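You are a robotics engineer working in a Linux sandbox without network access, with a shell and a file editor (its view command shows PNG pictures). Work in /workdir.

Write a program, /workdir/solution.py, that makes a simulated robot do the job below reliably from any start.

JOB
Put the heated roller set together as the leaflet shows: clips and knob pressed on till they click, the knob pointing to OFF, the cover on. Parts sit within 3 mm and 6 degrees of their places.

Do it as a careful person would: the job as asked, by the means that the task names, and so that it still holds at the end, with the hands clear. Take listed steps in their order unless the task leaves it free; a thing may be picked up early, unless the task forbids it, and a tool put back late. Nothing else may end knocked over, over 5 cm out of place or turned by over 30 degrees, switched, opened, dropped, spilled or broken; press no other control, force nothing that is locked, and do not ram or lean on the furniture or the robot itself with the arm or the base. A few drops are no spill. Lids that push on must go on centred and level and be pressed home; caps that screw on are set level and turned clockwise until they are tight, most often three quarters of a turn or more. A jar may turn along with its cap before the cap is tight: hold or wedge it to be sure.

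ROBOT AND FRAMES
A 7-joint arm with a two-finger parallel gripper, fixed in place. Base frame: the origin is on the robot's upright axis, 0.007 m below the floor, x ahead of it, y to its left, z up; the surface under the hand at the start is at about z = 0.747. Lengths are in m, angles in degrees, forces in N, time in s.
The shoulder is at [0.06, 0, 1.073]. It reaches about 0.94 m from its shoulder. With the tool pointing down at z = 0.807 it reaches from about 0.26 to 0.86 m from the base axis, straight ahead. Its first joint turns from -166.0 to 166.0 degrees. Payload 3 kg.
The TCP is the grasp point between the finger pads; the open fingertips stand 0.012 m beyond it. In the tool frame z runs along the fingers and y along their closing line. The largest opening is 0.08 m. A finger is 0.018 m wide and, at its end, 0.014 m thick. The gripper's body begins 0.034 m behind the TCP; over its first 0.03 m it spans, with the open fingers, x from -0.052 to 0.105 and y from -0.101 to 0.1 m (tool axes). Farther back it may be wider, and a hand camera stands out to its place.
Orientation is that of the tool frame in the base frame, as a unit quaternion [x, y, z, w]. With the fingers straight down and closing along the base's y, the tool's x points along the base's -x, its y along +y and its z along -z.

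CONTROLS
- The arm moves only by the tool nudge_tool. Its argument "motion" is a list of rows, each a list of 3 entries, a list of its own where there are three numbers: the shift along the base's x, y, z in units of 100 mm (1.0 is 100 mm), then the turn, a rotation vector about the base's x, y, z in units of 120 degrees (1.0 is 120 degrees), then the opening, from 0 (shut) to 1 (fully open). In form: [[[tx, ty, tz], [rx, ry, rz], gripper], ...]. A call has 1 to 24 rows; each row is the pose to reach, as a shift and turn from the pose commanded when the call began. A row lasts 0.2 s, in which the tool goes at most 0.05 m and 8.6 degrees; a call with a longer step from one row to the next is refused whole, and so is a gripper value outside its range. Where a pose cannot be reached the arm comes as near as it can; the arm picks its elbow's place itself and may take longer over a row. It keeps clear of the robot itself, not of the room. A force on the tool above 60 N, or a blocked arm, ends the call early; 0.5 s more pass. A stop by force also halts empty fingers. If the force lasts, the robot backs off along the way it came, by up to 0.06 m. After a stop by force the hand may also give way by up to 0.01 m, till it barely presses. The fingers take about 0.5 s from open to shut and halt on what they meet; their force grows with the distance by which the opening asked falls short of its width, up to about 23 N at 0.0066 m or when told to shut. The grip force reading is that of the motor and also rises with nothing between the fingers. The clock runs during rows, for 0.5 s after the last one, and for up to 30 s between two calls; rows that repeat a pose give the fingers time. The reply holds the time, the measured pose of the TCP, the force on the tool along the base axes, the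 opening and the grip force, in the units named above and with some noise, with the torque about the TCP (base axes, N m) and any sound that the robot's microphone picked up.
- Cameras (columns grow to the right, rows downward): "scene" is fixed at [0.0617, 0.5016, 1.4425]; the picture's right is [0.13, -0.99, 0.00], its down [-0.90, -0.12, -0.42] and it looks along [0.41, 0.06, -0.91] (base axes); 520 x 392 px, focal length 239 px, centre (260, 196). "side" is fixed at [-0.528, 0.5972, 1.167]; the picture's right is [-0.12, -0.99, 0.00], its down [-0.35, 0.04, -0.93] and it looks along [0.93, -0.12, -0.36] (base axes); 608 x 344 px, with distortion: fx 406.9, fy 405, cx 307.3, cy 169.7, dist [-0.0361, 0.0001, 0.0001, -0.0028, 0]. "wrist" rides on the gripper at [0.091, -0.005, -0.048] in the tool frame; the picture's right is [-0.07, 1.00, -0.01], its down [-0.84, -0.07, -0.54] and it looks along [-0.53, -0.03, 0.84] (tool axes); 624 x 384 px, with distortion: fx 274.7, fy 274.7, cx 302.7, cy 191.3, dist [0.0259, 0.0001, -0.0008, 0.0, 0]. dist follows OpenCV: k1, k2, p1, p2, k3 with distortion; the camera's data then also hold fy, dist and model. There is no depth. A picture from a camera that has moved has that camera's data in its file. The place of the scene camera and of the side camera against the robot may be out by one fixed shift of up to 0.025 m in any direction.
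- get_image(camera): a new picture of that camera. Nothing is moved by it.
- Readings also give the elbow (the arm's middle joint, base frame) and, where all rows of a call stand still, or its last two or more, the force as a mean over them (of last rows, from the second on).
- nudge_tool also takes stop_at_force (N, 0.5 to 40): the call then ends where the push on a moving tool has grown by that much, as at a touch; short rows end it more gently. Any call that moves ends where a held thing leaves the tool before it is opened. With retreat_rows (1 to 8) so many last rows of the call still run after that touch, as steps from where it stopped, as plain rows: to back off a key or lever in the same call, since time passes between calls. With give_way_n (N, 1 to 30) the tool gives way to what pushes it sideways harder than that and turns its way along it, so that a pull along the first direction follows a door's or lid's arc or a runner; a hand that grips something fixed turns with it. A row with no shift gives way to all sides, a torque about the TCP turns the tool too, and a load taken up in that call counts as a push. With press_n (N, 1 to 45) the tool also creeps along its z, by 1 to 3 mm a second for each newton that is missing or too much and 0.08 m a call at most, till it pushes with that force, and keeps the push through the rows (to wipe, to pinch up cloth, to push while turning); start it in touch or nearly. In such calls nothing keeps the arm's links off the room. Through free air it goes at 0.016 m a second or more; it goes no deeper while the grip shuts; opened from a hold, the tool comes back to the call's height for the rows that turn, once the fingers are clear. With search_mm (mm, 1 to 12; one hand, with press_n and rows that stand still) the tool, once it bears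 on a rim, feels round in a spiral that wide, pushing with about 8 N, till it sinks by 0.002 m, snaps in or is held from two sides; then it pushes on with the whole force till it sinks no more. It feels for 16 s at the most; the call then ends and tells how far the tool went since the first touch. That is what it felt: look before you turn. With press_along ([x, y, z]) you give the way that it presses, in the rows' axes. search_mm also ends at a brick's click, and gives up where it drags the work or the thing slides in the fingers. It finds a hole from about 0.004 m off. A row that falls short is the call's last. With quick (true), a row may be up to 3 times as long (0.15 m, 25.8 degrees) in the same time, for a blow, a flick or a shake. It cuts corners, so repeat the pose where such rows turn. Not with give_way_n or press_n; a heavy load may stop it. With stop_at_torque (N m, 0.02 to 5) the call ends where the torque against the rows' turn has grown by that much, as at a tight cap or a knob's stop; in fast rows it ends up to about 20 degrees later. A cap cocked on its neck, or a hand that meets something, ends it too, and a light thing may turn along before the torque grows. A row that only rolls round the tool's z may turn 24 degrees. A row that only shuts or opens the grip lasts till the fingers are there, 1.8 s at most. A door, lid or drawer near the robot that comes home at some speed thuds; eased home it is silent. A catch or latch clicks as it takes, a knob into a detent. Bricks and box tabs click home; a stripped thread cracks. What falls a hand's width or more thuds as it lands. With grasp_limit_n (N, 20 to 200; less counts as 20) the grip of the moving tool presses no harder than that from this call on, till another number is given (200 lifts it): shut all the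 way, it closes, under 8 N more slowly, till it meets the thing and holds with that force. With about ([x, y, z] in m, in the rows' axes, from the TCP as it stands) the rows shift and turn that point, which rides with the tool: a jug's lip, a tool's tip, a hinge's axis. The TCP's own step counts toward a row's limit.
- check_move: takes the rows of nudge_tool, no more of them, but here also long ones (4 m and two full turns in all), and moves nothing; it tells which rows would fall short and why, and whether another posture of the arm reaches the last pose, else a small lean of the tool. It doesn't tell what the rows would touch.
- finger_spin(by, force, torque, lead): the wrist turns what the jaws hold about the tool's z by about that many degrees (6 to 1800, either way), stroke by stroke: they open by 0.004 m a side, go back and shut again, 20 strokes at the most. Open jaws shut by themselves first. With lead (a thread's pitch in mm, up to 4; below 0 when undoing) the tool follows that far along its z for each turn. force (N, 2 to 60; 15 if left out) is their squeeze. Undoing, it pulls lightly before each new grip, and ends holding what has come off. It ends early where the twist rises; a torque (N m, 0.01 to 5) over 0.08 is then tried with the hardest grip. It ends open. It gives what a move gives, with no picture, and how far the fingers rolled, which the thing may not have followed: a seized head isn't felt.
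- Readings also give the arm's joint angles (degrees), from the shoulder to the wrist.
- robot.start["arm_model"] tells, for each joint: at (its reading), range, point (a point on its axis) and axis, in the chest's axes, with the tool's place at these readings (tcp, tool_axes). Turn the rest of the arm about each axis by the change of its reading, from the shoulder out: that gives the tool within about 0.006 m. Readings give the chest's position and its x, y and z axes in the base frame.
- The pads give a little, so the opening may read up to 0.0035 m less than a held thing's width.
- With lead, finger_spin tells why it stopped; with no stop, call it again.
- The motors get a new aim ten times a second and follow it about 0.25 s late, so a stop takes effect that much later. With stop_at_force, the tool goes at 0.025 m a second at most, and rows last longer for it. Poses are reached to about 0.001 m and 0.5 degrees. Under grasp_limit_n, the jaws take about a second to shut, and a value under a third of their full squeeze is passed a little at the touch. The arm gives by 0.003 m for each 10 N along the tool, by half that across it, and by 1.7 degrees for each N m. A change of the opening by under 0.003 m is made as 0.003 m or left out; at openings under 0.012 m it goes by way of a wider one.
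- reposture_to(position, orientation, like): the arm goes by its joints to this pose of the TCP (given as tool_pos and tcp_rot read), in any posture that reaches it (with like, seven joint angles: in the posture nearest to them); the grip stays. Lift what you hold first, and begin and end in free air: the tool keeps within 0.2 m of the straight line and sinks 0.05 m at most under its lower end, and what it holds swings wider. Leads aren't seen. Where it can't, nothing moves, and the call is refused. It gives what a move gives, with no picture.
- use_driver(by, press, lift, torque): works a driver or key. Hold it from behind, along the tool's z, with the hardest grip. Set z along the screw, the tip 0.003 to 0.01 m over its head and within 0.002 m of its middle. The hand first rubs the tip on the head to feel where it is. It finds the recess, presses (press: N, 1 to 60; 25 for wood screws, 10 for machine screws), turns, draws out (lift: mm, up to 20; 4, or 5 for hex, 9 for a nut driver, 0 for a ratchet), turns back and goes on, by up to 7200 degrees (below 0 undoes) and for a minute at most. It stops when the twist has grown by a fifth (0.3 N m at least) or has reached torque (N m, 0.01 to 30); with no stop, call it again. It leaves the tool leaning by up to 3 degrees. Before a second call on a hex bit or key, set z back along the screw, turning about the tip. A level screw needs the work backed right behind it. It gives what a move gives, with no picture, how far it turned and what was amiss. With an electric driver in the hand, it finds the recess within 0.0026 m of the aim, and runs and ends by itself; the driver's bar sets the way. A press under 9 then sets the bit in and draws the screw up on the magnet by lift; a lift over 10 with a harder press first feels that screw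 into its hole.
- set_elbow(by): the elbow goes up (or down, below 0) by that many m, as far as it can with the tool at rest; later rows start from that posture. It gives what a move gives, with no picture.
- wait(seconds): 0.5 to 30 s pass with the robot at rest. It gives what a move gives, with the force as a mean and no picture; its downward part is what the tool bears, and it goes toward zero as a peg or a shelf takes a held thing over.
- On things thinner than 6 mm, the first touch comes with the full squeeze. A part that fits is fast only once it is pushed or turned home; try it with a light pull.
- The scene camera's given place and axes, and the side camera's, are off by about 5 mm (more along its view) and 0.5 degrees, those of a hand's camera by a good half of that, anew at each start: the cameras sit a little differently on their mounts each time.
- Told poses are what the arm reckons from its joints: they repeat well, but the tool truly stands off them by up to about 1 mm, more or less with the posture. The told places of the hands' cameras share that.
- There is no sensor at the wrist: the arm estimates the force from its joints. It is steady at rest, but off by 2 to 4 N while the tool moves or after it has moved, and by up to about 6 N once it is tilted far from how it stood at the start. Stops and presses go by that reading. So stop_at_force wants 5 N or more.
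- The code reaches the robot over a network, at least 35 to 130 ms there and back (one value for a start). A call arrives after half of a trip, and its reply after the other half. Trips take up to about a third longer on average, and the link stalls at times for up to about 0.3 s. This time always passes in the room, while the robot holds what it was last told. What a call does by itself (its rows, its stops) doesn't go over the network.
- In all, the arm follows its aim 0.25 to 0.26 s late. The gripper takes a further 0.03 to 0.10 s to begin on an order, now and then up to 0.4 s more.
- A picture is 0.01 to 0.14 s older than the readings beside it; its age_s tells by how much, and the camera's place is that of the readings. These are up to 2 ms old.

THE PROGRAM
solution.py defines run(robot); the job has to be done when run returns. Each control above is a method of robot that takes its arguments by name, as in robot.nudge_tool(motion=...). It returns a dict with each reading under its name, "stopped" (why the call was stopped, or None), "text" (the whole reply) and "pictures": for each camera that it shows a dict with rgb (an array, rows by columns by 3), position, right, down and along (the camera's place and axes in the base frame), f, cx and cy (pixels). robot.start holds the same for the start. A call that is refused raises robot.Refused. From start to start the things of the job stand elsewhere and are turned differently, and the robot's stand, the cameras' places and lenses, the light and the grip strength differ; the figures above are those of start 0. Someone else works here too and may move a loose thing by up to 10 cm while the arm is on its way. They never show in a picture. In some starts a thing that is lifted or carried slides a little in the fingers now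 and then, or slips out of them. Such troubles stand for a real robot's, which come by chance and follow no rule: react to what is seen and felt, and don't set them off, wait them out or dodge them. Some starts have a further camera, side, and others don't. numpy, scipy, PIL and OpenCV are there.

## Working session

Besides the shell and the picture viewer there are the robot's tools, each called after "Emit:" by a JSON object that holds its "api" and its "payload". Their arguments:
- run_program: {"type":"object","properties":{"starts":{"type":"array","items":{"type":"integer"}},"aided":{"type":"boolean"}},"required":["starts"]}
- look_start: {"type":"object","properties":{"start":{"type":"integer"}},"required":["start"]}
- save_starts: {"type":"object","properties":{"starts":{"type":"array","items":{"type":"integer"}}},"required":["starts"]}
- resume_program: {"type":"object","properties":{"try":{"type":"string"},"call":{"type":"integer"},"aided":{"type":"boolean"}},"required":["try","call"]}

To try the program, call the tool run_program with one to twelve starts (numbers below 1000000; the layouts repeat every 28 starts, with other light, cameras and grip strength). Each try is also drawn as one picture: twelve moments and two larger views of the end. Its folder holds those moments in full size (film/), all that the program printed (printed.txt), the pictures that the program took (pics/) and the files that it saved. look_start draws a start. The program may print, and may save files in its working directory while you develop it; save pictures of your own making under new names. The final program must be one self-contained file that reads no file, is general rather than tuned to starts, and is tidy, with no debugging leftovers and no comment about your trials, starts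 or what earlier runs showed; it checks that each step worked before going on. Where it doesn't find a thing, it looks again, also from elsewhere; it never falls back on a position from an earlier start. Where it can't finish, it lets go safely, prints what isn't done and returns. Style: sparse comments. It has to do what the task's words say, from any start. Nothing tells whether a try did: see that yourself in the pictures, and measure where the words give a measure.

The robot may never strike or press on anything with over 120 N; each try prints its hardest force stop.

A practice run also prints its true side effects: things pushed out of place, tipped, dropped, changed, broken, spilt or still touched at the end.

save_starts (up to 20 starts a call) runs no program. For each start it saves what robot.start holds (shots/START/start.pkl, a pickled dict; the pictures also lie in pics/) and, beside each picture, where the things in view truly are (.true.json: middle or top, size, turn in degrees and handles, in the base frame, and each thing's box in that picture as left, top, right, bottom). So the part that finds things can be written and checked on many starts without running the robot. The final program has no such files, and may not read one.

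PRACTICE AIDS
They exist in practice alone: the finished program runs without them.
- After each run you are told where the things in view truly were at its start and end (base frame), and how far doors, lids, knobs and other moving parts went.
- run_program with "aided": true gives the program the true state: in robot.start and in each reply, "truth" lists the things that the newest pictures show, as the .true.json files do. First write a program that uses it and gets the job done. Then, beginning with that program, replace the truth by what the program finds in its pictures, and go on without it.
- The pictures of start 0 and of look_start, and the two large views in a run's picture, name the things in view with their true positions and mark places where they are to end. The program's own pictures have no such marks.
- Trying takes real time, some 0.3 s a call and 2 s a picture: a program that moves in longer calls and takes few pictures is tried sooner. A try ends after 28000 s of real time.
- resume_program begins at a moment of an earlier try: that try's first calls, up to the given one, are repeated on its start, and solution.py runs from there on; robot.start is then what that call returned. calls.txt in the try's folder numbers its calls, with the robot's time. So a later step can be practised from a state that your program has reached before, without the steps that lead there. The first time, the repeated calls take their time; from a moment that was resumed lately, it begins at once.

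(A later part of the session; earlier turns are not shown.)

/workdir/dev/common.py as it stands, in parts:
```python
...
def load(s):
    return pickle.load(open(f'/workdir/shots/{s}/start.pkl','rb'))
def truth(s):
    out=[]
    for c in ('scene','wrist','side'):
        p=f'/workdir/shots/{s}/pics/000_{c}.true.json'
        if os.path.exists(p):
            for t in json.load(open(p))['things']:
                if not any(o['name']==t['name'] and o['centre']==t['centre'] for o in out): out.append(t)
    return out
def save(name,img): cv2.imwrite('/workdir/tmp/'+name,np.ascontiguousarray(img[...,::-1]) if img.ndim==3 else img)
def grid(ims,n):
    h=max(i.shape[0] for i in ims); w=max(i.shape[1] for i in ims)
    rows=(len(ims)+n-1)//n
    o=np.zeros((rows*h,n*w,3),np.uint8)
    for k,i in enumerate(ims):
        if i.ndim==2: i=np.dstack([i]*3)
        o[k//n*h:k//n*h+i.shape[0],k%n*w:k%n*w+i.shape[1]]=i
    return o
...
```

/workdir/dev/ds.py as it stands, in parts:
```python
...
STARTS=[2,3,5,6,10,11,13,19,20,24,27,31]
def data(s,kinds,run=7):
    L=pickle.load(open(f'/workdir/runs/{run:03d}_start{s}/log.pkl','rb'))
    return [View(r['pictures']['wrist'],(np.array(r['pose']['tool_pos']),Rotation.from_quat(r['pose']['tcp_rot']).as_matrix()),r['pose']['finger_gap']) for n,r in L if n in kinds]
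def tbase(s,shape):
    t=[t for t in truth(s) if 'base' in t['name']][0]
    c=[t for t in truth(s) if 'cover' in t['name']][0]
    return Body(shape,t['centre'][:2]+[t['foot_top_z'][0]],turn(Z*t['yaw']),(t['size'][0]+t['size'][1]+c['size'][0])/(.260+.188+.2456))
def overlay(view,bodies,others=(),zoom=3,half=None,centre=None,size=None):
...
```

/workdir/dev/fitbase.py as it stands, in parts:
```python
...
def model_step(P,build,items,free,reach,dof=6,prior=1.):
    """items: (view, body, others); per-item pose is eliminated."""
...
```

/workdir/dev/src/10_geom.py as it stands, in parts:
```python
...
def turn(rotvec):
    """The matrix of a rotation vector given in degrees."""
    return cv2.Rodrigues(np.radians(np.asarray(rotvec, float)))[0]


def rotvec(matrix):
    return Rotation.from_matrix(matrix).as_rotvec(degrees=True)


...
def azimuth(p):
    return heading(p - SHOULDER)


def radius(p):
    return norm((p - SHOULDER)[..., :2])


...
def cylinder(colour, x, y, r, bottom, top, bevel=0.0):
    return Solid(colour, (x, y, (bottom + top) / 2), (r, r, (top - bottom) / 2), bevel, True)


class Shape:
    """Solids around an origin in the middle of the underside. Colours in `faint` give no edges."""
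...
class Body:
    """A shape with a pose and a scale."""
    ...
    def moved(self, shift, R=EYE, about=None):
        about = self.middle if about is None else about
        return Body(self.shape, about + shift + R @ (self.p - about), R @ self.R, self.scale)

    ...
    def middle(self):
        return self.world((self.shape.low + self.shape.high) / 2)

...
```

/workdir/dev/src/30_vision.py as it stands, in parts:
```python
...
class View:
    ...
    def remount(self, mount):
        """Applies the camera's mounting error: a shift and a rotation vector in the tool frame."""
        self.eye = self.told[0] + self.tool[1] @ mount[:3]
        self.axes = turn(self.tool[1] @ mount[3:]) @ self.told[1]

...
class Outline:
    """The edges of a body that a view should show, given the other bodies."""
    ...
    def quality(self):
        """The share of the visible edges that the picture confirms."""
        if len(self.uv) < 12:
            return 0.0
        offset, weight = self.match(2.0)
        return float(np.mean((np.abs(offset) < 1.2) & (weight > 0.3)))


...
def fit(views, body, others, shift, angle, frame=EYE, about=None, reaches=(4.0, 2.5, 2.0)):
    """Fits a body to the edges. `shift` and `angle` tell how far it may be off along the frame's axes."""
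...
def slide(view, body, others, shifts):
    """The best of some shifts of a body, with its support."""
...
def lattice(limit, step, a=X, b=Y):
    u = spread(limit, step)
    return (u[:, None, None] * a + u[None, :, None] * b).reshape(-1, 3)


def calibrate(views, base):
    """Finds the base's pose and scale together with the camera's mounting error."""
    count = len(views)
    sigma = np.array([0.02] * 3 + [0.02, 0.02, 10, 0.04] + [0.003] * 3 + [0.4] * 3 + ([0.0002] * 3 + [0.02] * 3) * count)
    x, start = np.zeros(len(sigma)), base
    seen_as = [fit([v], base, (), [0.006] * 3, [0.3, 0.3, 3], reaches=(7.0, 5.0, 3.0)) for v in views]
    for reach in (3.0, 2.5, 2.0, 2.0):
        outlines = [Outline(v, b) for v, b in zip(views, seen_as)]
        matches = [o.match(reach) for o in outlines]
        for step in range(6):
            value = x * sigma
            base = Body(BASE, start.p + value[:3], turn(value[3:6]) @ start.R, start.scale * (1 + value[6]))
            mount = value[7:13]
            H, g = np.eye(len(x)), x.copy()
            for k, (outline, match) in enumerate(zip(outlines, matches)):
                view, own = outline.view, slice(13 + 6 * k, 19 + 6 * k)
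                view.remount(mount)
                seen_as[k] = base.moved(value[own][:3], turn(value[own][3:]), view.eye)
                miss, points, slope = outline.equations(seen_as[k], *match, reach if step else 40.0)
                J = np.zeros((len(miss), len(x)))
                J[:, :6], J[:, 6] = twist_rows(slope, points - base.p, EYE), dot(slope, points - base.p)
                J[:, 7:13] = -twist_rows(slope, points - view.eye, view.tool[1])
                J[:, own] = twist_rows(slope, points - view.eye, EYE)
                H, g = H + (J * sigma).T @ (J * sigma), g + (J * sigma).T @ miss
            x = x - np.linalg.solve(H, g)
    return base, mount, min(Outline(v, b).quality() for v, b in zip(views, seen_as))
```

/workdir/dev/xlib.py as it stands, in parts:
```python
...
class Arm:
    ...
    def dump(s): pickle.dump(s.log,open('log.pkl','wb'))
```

View /workdir/tmp/a.png

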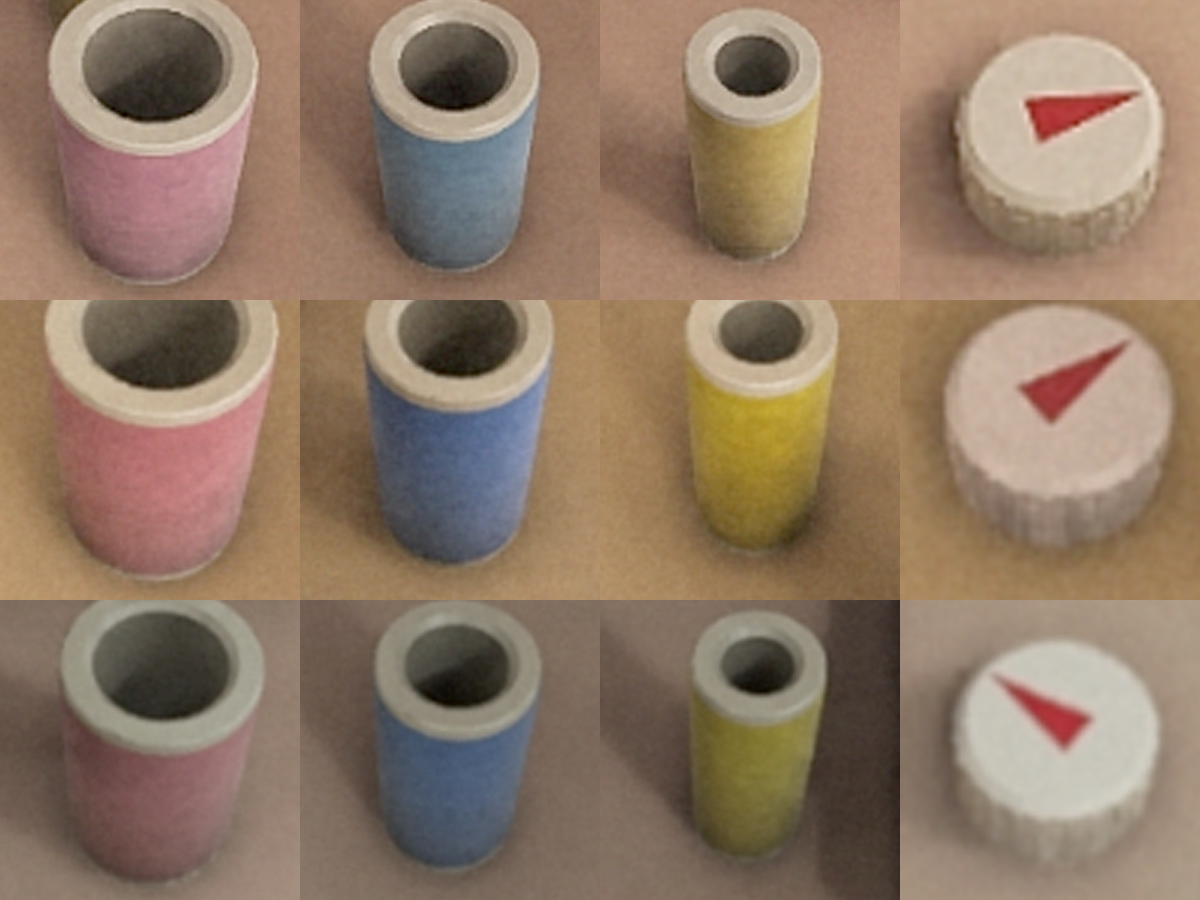

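```bash
cd /workdir/dev; cat > src/20_models.py <<'E'
# ---------------------------------------------------------------- the parts, in mm at scale 1

TINTS = {"plum": (312, 30, 0.22), "teal": (170, 22, 0.3), "blue": (215, 20, 0.15),
         "pink": (342, 18, 0.2), "yellow": (50, 14, 0.35), "red": (358, 16, 0.3)}
ROLLER_RADII = {"pink": (19.0, 13.0), "blue": (15.5, 10.0), "yellow": (12.5, 7.0)}
POSTS = ([(c, 58 * k - 87, 54) for k, c in enumerate(("pink", "blue", "pink", "pink"))]
         + [(c, 47 * k - 94, -2) for k, c in enumerate(("yellow", "blue", "yellow", "blue", "yellow"))])
BAYS = [(44 * k - 96, -68) for k in range(4)]
SHAFT = (96, -66)
BODY_TOP, DECK_TOP, RAIL_TOP, COLLAR_TOP, SHAFT_TOP, POST_TOP = 31.1, 38.2, 44.4, 32.7, 42.7, 79.0

BASE = Shape("base", [box("plum", 0, 0, 129.7, 93.7, 0, BODY_TOP, 7), box("plum", 0, 26, 118, 57.5, 20, 37.5, 0.8),
                      box("grey", 0, 26, 114, 54, 37.5, DECK_TOP), box("cream", -30, -68.1, 88.3, 3, BODY_TOP, RAIL_TOP, 0.5),
                      cylinder("cream", *SHAFT, 7.9, BODY_TOP, COLLAR_TOP, 0.3),
                      cylinder("steel", *SHAFT, 3.6, COLLAR_TOP, SHAFT_TOP, 0.2)]
             + [box("cream", 44 * k - 118, -68.1, 4.5, 8, BODY_TOP, 39.5, 1.6) for k in range(5)]
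             + [cylinder("steel", x, y, ROLLER_RADII[c][1] - 0.6, 30, POST_TOP, 1.8) for c, x, y in POSTS], 3.1)


def hand_solids(gap):
    """The hand in the tool frame: fingertips, fingers, body, rear box, stalk and camera."""
    y = gap / 2 / MM
    return ([box("hand", 0, s * (y + 7), 9, 7, -7, 12) for s in (1, -1)]
            + [box("hand", 0, s * (y + 16), 10.5, 10.5, -36, -7) for s in (1, -1)]
            + [box("hand", 0, 0, 20, 101, -60, -35), box("hand", 0, 0, 30, 104, -104, -60),
               box("hand", -37, 0, 15, 19, -92, -46), box("hand", 55, 0, 25, 8, -100, -68),
               box("hand", 92, 0, 19, 21, -90, -42)])


COVER = None
E
python3 - <<'E'
s=open('src/30_vision.py').read()
s=s.replace("""    seen_as = [fit([v], base, (), [0.006] * 3, [0.3, 0.3, 3], reaches=(7.0, 5.0, 3.0)) for v in views]
""","""    seen_as = [slide(v, base, (), lattice(0.014, 0.001))[1] for v in views]
    seen_as = [fit([v], b, (), [0.006] * 3, [0.3, 0.3, 3], reaches=(6.0, 4.0, 3.0)) for v, b in zip(views, seen_as)]
""")
open('src/30_vision.py','w').write(s)
E
cat > t.py <<'E'
from ds import *
import time
cal={}
for s in STARTS:
    t=tbase(s,BASE); V=data(s,['base'])+data(s,['survey'])[1:3];  t0=time.time()
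    b,m,q=calibrate(V,t.moved(np.array([.002,-.002,.003])))
    cal[s]=(b.p,b.R,b.scale,m)
    d=[fit([v],b,(),[.003]*3,[.02,.02,1]) for v in V]
    print(s,((b.p-t.p)*1e3).round(1),rotvec(b.R@t.R.T).round(1)[2],round(b.scale/t.scale,4),(m[:3]*1e3).round(1),m[3:].round(2),round(q,2),'scatter',(np.std([x.p for x in d],0)*1e3).round(2),np.std([rotvec(x.R@b.R.T)[2] for x in d]).round(2),round(time.time()-t0,1))
pickle.dump(cal,open('cal.pkl','wb'))
E
python3 t.py; cp t.py calall.py
cat > fitparts.py <<'E'
from fitbase import *
cal=pickle.load(open('cal.pkl','rb'))
def roller(c):
    def build(P):
        g=type('o',(),P)
        return Shape(c,[cylinder(c,0,0,g.r,g.z0,g.z1,.3),cylinder('cream',0,0,g.rr,g.z1,g.h,g.b),cylinder('bore',0,0,g.ri,g.h,g.h+.02)],2.03)
    return build
def clip(P):
    g=type('o',(),P)
    S=[box('teal',0,0,g.px,g.py,g.z1,g.z2,g.pb)]+[box('teal',0,s*g.wy,g.wx,g.wt,g.z2-1,g.h,g.wb) for s in (1,-1)]
    S+=[box('teal',k*g.tp,s*g.ty,g.tx,g.tt,g.z0,g.z1+1,g.tb) for s in (1,-1) for k in range(-2,3)]
    return Shape('clip',S,1.23)
def knob(P):
    g=type('o',(),P)
    return Shape('knob',[cylinder('cream',0,0,g.r,g.z0,g.h,g.b)],1.5)
def cover(P):
    g=type('o',(),P)
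    return Shape('cover',[box('plum',0,0,g.hx,g.hy,g.z1,g.h,g.hb),box('clear',0,0,g.x,g.y,g.z0,g.z2,g.b)],3.1)
def tpose(t,shape,s):
    R=turn(Z*t['yaw'])
    if 'clip' in t['name']: return [Body(shape,np.array(t['centre'])-R@turn(X*k)@Z*.017*cal[s][2],R@turn(X*k),cal[s][2]) for k in (90,-90)]
    return [Body(shape,t['centre'][:2]+[cal[s][0][2]],R,cal[s][2])]
if __name__=='__main__':
  ims=[]
  for n,build,P,fixed in [(c,roller(c),dict(r=r,z0=1,z1=58.5,rr=r,h=62,b=1,ri=ri+.7),('b','h')) for c,(r,ri) in ROLLER_RADII.items()]+[
    ('clip',clip,dict(px=16.5,py=10.3,z1=14.5,z2=19.5,pb=1.3,wy=8.5,wx=11.3,wt=1.9,h=34,wb=1.3,tp=7.2,ty=6.9,tx=2,tt=3.5,z0=0,tb=.9),('z0',)),
    ('knob',knob,dict(r=14,z0=0,h=16,b=1),('b',)),('cover',cover,dict(hx=28,hy=7,z1=80,h=100,hb=2,x=123,y=63,z0=0,z2=80,b=1.5),('h','b'))]:
    it=[]; sh=build(P)
    for s in STARTS:
        v=data(s,[n])[0]; v.remount(cal[s][3]); t=min([t for t in truth(s) if n in t['name']],key=lambda t:radius(np.array(t['centre'])))
        bs=tpose(t,sh,s)
        if n=='clip': bs=[b.moved(Z*(cal[s][0][2]+.0104*b.scale-b.middle[2])) for b in bs]
        it.append((v,max([slide(v,b,(),lattice(.002,.0005)) for b in bs],key=lambda a:a[0])[1],()))
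    for reach in (4,3,3,2,2,2):
        sh=build(P); it=[(v,fit([v],Body(sh,b.p,b.R,b.scale),(),[.002,.002,.00005],[.01,.01,2],reaches=(reach,)),()) for v,b,_ in it]
        P,sd=model_step(P,build,it,[k for k in P if k not in fixed],reach,np.array([.001,.001,.0002,.05,.05,2]),4)
    print(n,P,np.round([Outline(v,b).quality() for v,b,_ in it],2))
    print('   err',np.array([(b.middle-min([np.array(t['centre']) for t in truth(s) if n in t['name']],key=radius))@turn(Z*azimuth(b.p))*1e3 for s,(v,b,_) in zip(STARTS,it)]).T.round(1)[:2])
    if n in('yellow','clip','cover'): ims+=[overlay(it[k][0],[it[k][1]],half={'cover':190,'clip':40}.get(n,55),size=400) for k in (1,4,7,10)]
  save('a.png',grid(ims,4))
E
python3 fitparts.py
```

```text
2 [-0.   0.2  0.3] -0.3 0.9997 [-1.9  0.   2.5] [0.06 0.18 0.06] 0.84 scatter [0.28 0.25 0.2 ] 0.05 2.3
3 [-0.1  0.5 -0.4] -0.4 0.9985 [-0.8  0.9 -0.5] [-0.01  0.19 -0.04] 0.7 scatter [0.16 0.29 0.32] 0.04 2.1
5 [ 0.5  0.3 -0.3] -0.3 0.9986 [ 4.4  1.  -8.2] [0.2  0.24 0.08] 0.82 scatter [0.28 0.36 0.15] 0.05 2.0
6 [0.6 1.1 0.2] -0.4 1.0011 [-0.4 -1.1  5. ] [ 0.04 -0.14  0.21] 0.85 scatter [0.08 0.09 0.3 ] 0.02 2.1
10 [ 0.9 -0.7 -0.6] -0.3 1.0015 [ 2.4  4.5 -1.7] [-0.2   0.02  0.07] 0.85 scatter [0.12 0.17 0.27] 0.03 2.1
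11 [ 0.4 -1.3 -1.1] 0.0 0.9997 [1.7 1.5 1.8] [-0.29  0.22 -0.19] 0.82 scatter [0.29 0.3  0.44] 0.08 2.1
13 [0.5 0.5 0.2] 0.2 1.0034 [-1.2  0.9  0.2] [-0.09 -0.17  0.03] 0.82 scatter [0.17 0.07 0.26] 0.05 2.0
19 [-1.   0.5 -0.7] -0.2 0.9987 [2.5 3.5 3.4] [0.03 0.32 0.01] 0.77 scatter [0.21 0.41 0.33] 0.06 2.1
20 [-0.5 -0.7 -0. ] 0.3 0.9973 [ 3.5 -0.7 -0.9] [-0.01 -0.06  0.09] 0.9 scatter [0.11 0.09 0.32] 0.06 2.2
24 [-0.1 -0.5  0.1] 0.0 0.9956 [1.  1.7 1.3] [0.09 0.03 0.12] 0.79 scatter [0.12 0.24 0.38] 0.02 1.8
27 [ 0.7 -0.4  0. ] 0.2 0.998 [ 2.3  4.  -1.1] [-0.07  0.33  0.1 ] 0.76 scatter [0.12 0.19 0.2 ] 0.03 2.1
31 [-0.3  0.1 -0.3] -0.4 0.9954 [-0.5 -0.3  0.7] [ 0.16 -0.27 -0.05] 0.79 scatter [0.16 0.22 0.45] 0.03 1.9
pink {'r': 19.215, 'z0': 3.997, 'z1': 60.981, 'rr': 19.441, 'h': 62, 'b': 1, 'ri': 12.88} [0.98 0.95 0.96 0.9  0.95 0.99 0.98 0.88 0.96 0.94 0.89 0.99]
   err [[-0.7  0.3 -0.4  0.3 -0.  -0.5 -0.  -0.7 -1.1 -0.   0.1 -0.4]
 [ 0.2 -0.1 -0.6  0.3 -0.4  0.1  0.7  0.5 -1.   0.2 -0.8 -0. ]]
blue {'r': 15.798, 'z0': 4.991, 'z1': 60.474, 'rr': 15.952, 'h': 62, 'b': 1, 'ri': 9.954} [0.99 0.98 0.99 0.97 0.97 0.99 0.96 0.97 0.95 0.99 0.99 0.99]
   err [[-0.1 -0.4 -0.5  0.6 -0.3 -1.1 -0.1 -1.1 -0.7 -0.1  0.1 -0.9]
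 [-0.6 -0.3  0.2  0.1 -0.7 -1.1 -0.2  0.8 -0.8  0.2 -0.1 -0.3]]
yellow {'r': 12.767, 'z0': 3.713, 'z1': 60.749, 'rr': 13.043, 'h': 62, 'b': 1, 'ri': 6.934} [0.95 0.94 0.98 0.91 0.94 0.77 0.77 0.87 0.91 0.94 0.88 0.92]
   err [[-0.3  0.4 -0.5  0.9 -0.4  0.4 -0.1 -1.2 -1.9 -0.5 -0.3 -0.1]
 [-0.5 -0.4  0.   0.1 -0.4 -0.7  0.7  0.1 -0.2  0.7 -0.1 -0.2]]
clip {'px': 16.247, 'py': 10.788, 'z1': 14.693, 'z2': 19.603, 'pb': 1.92, 'wy': 8.63, 'wx': 10.813, 'wt': 1.799, 'h': 33.71, 'wb': 1.548, 'tp': 7.223, 'ty': 7.669, 'tx': 1.993, 'tt': 2.855, 'z0': 0, 'tb': 1.462} [0.93 0.98 1.   0.93 0.94 1.   0.91 0.96 0.94 0.93 0.99 0.94]
   err [[ 0.3  0.7  0.6  1.4  1.5 -1.   1.2 -0.   0.2  0.3  0.1  0.3]
 [-0.1 -0.9 -0.7  0.3 -0.6 -0.6 -0.   1.  -1.8  0.3 -0.3 -0.4]]
knob {'r': 13.944, 'z0': 0.508, 'h': 15.58, 'b': 1} [0.99 0.86 0.88 0.99 0.99 0.92 0.96 1.   0.88 0.8  0.93 0.95]
   err [[ 0.1  0.4  0.1  0.5  0.6 -0.9  0.4 -0.9 -0.8 -0.5  0.1  0.3]
 [-0.4 -0.5  0.2  0.2 -1.4 -1.2  0.   0.8 -0.5 -0.1 -0.6 -0.6]]
cover {'hx': 28.685, 'hy': 6.321, 'z1': 78.556, 'h': 100, 'hb': 1.203, 'x': 121.453, 'y': 61.885, 'z0': -1.276, 'z2': 77.746, 'b': 1.5} [0.81 0.97 0.99 0.9  0.96 0.84 0.66 0.8  0.93 0.91 0.97 0.91]
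   err [[ 0.9 -0.7 -0.7  0.4 -0.9 -2.  -0.2 -0.4 -0.3 -0.4 -1.  -1.2]
 [-0.1 -0.2  0.8  0.3 -0.1 -0.4  1.   1.4 -0.7  0.8 -1.  -0.3]]
```

View /workdir/tmp/a.png

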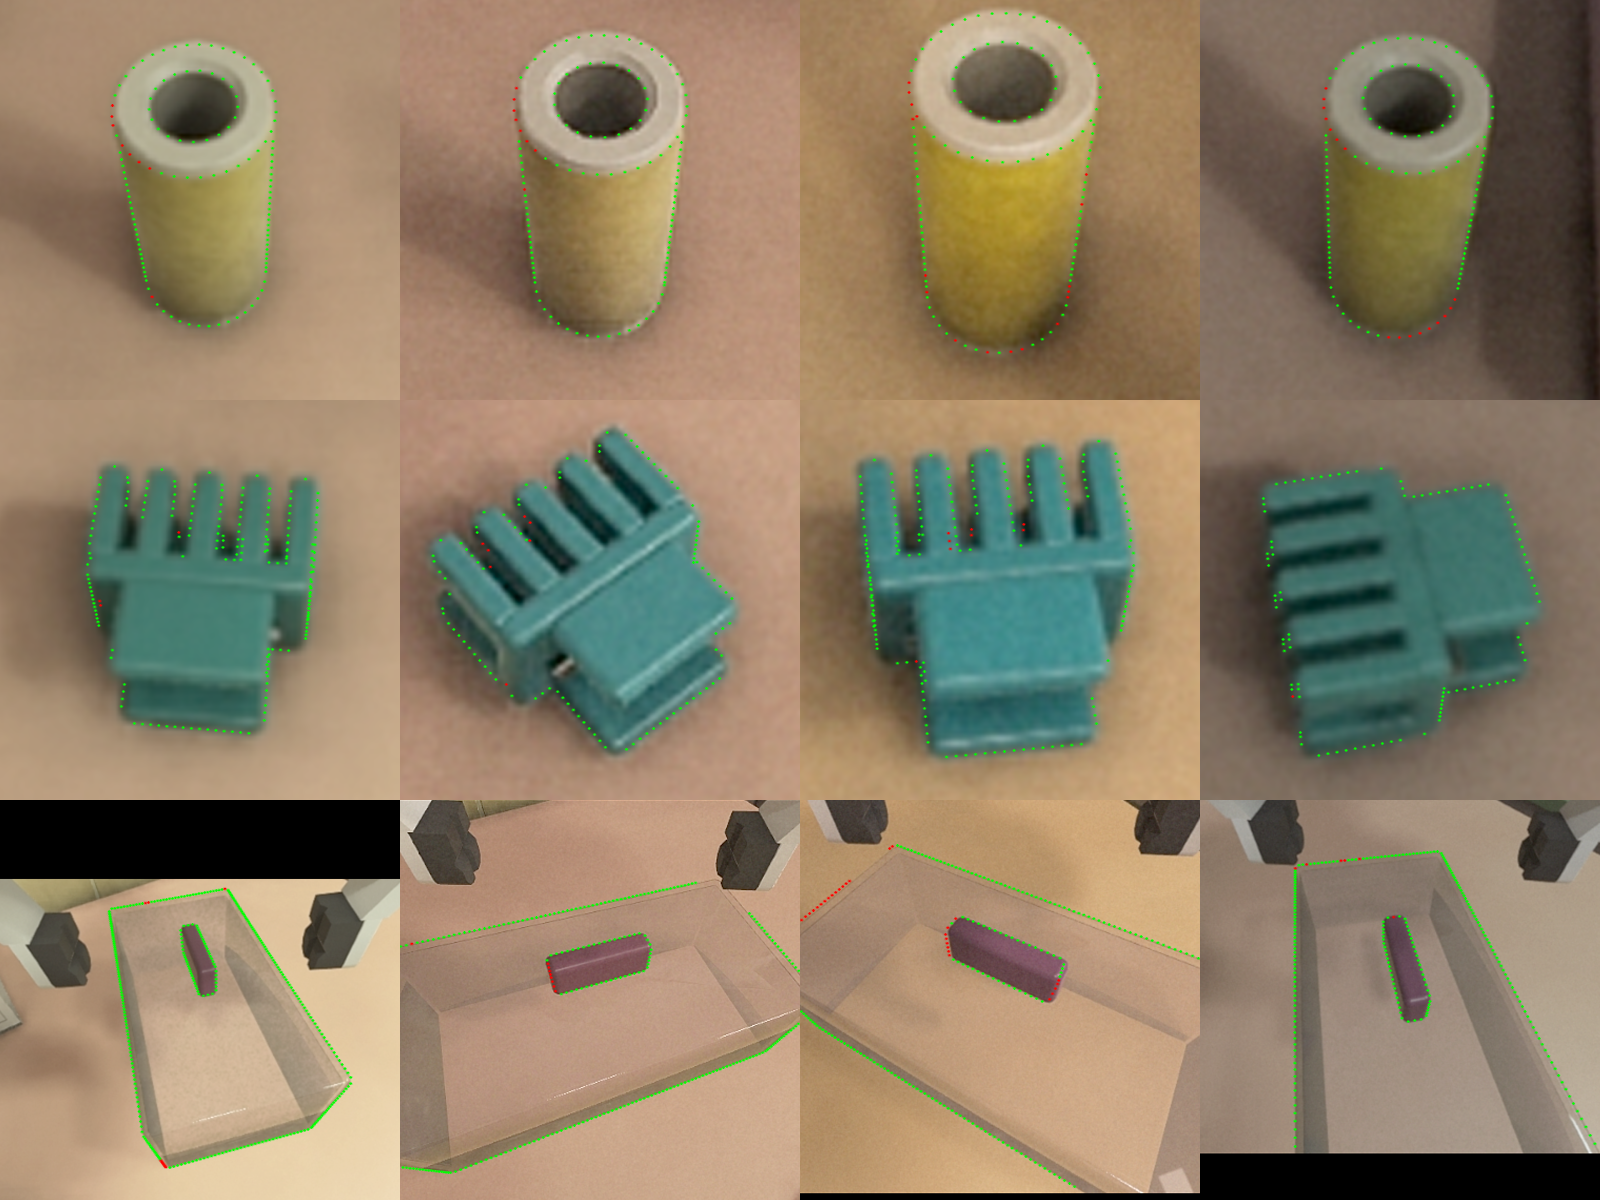

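```bash
cd /workdir && ls && ls dev dev/src && cat dev/src/10_geom.py
```

```text
dev
pics
runs
shots
solution.py
start0
tmp
dev:
baseP.json
cal.pkl
calall.py
common.py
ds.py
fitbase.py
fitparts.py
leafH.pkl
leafchk.py
leafpose.pkl
leafpose.py
src
t.py
x1.py
xlib.py

dev/src:
10_geom.py
20_models.py
30_vision.py
"""Assembles the heated roller set: rollers, clips, knob and cover, in the leaflet's order.

Every part is a small solid model that is fitted to the edges in the wrist camera's
pictures. The same models keep the hand clear of the things around it.
"""
import itertools

import cv2
import numpy as np
from scipy.optimize import minimize
from scipy.spatial import ConvexHull
from scipy.spatial.transform import Rotation

MM = 0.001
EYE = np.eye(3)
X, Y, Z = EYE
SHOULDER = np.array([0.06, 0.0, 1.073])


# ---------------------------------------------------------------- geometry

def norm(v):
    return np.linalg.norm(v, axis=-1)


def unit(v):
    return v / (norm(v)[..., None] + 1e-12)


def dot(a, b):
    return np.sum(a * b, axis=-1)


def turn(rotvec):
    """The matrix of a rotation vector given in degrees."""
    return cv2.Rodrigues(np.radians(np.asarray(rotvec, float)))[0]


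def rotvec(matrix):
    return Rotation.from_matrix(matrix).as_rotvec(degrees=True)


def swing(a, b):
    """The shortest rotation that takes direction a to direction b."""
    axis = np.cross(a, b)
    return turn(unit(axis) * np.degrees(np.arctan2(norm(axis), a @ b)))


def wrap(angle):
    return (angle + 180.0) % 360.0 - 180.0


def heading(v):
    return np.degrees(np.arctan2(v[1], v[0]))


def toward(angle):
    return np.array([np.cos(np.radians(angle)), np.sin(np.radians(angle)), 0.0])


def azimuth(p):
    return heading(p - SHOULDER)


def radius(p):
    return norm((p - SHOULDER)[..., :2])


def at_height(p, z):
    return np.array([p[0], p[1], z])


def spread(limit, step):
    n = int(round(limit / step))
    return np.arange(-n, n + 1) * step


class Solid:
    """A box, or a cylinder along z, with rounded edges. Measures are given in mm."""

    def __init__(self, colour, centre, half, bevel, is_round):
        self.colour, self.is_round = colour, is_round
        self.centre, self.half, self.bevel = np.array(centre) * MM, np.array(half) * MM, bevel * MM

    def distance(self, points):
        q = np.abs(points - self.centre)
        if self.is_round:
            q = np.stack([np.hypot(q[:, 0], q[:, 1]), q[:, 2]], 1) - self.half[1:]
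        else:
            q = q - self.half
        return norm(np.maximum(q, 0)) + np.minimum(q.max(1), 0)

    def hit(self, origin, rays):
        o = origin - self.centre
        rays = rays + 1e-12
        a, b = (-self.half - o) / rays, (self.half - o) / rays
        near, far = np.minimum(a, b).max(1), np.maximum(a, b).min(1)
        if self.is_round:
            flat = dot(rays[:, :2], rays[:, :2])
            mid = -(rays[:, :2] @ o[:2]) / flat
            room = mid ** 2 - (o[:2] @ o[:2] - self.half[0] ** 2) / flat
            chord = np.where(room > 0, np.sqrt(np.abs(room)), -1.0)
            near, far = np.maximum(near, mid - chord), np.minimum(far, mid + chord)
        return np.where((near < far) & (near > 0), near, np.inf)

    def edges(self, spacing):
        """Rows of: a point on the core of an edge, and the normals of the two faces that meet there."""
        core, rows = self.half - self.bevel, []
        if self.is_round:
            count = max(12, int(2 * np.pi * self.half[0] / spacing))
            for k, end in itertools.product(range(count), (Z, -Z)):
                out = toward(360 * k / count)
                rows.append((self.centre + (out + end) * core, out, end))
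            return rows
        for axis, sa, sb in itertools.product(range(3), (1, -1), (1, -1)):
            a, b = sa * EYE[axis - 1], sb * EYE[axis - 2]
            count = int(2 * core[axis] / spacing + 0.37)
            for k in range(count):
                along = EYE[axis] * ((2 * k + 1) / count - 1)
                rows.append((self.centre + (a + b + along) * core, a, b))
        return rows

    def flanks(self, eye, spacing):
        """Points and normals of the two lines along which a cylinder's side is seen edge on."""
        to_eye = (eye - self.centre) * [1, 1, 0]
        count = int(2 * (self.half[2] - self.bevel) / spacing + 0.37)
        if not self.is_round or count == 0 or norm(to_eye) < 1.5 * self.half[0]:
            return np.zeros((0, 3)), np.zeros((0, 3))
        open_by = np.degrees(np.arccos(self.half[0] / norm(to_eye)))
        normals = np.repeat([toward(heading(to_eye) + s * open_by) for s in (1, -1)], count, 0)
        heights = np.tile((2 * np.arange(count) + 1) / count - 1, 2) * (self.half[2] - self.bevel)
        return self.centre + normals * self.half[0] + heights[:, None] * Z, normals


def box(colour, x, y, half_x, half_y, bottom, top, bevel=0.0):
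    return Solid(colour, (x, y, (bottom + top) / 2), (half_x, half_y, (top - bottom) / 2), bevel, False)


def cylinder(colour, x, y, r, bottom, top, bevel=0.0):
    return Solid(colour, (x, y, (bottom + top) / 2), (r, r, (top - bottom) / 2), bevel, True)


class Shape:
    """Solids around an origin in the middle of the underside. Colours in `faint` give no edges."""

    def __init__(self, name, solids, spacing=2.0, faint=()):
        self.name, self.solids, self.spacing = name, solids, spacing * MM
        self.colour = solids[0].colour
        self.low = np.min([s.centre - s.half for s in solids], 0)
        self.high = np.max([s.centre + s.half for s in solids], 0)
        self.drawn = [k for k, s in enumerate(solids) if s.colour not in faint]
        rows = [(k, row) for k in self.drawn for row in solids[k].edges(self.spacing)]
        self.owner = np.array([k for k, _ in rows], int)
        self.rows = np.array([row for _, row in rows]).reshape(-1, 3, 3)
        self.bevel = np.array([solids[k].bevel for k in self.owner])

    def outline(self, eye):
        """Silhouette points, the same without rounding, outward normals, tangents and their solids."""
        core, a, b = self.rows.transpose(1, 0, 2)
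        sharp = core + (a + b) * self.bevel[:, None]
        keep = (dot(a, sharp - eye) < 0) != (dot(b, sharp - eye) < 0)
        core, a, b, sharp = core[keep], a[keep], b[keep], sharp[keep]
        tangent = np.cross(a, b)
        normal = unit(np.cross(tangent, sharp - eye))
        normal *= np.sign(dot(normal, a + b))[:, None]
        pieces = [(core + normal * self.bevel[keep, None], sharp, normal, tangent, self.owner[keep])]
        for k in self.drawn:
            p, n = self.solids[k].flanks(eye, self.spacing)
            pieces.append((p, p, n, np.tile(Z, (len(p), 1)), np.full(len(p), k)))
        return [np.concatenate(column) for column in zip(*pieces)]


class Body:
    """A shape with a pose and a scale."""

    def __init__(self, shape, p, R=EYE, scale=1.0):
        self.shape, self.p, self.R, self.scale = shape, np.asarray(p, float), R, scale

    def world(self, points):
        return self.p + self.scale * np.asarray(points) @ self.R.T

    def local(self, points):
        return (points - self.p) @ self.R / self.scale

    def carried(self, p, R):
        """This body, given in the frame (p, R), in the frame outside."""
        return Body(self.shape, p + R @ self.p, R @ self.R, self.scale)

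    def within(self, p, R):
        return Body(self.shape, (self.p - p) @ R, R.T @ self.R, self.scale)

    def moved(self, shift, R=EYE, about=None):
        about = self.middle if about is None else about
        return Body(self.shape, about + shift + R @ (self.p - about), R @ self.R, self.scale)

    def distance(self, points):
        local = self.local(points)
        return self.scale * np.min([s.distance(local) for s in self.shape.solids], 0)

    @property
    def middle(self):
        return self.world((self.shape.low + self.shape.high) / 2)

    @property
    def size(self):
        return (self.shape.high - self.shape.low) * self.scale

    @property
    def corners(self):
        return self.world(list(itertools.product(*zip(self.shape.low, self.shape.high))))

    @property
    def tilt(self):
        return np.degrees(np.arccos(np.clip(self.R[2, 2], -1, 1)))


def trace(bodies, origin, rays):
    """For each ray the distance to the first hit, the index of the body and the colour there."""
    depth, which = np.full(len(rays), np.inf), np.full(len(rays), -1)
    colour = np.full(len(rays), "", "U8")
    for k, body in enumerate(bodies):
        near = np.flatnonzero(norm(np.cross(rays, body.middle - origin)) < norm(body.size) / 2)
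        o, local = body.local(origin), rays[near] @ body.R
        for solid in body.shape.solids if len(near) else ():
            t = solid.hit(o, local) * body.scale
            first = t < depth[near]
            depth[near[first]], which[near[first]], colour[near[first]] = t[first], k, solid.colour
    return depth, which, colour
```

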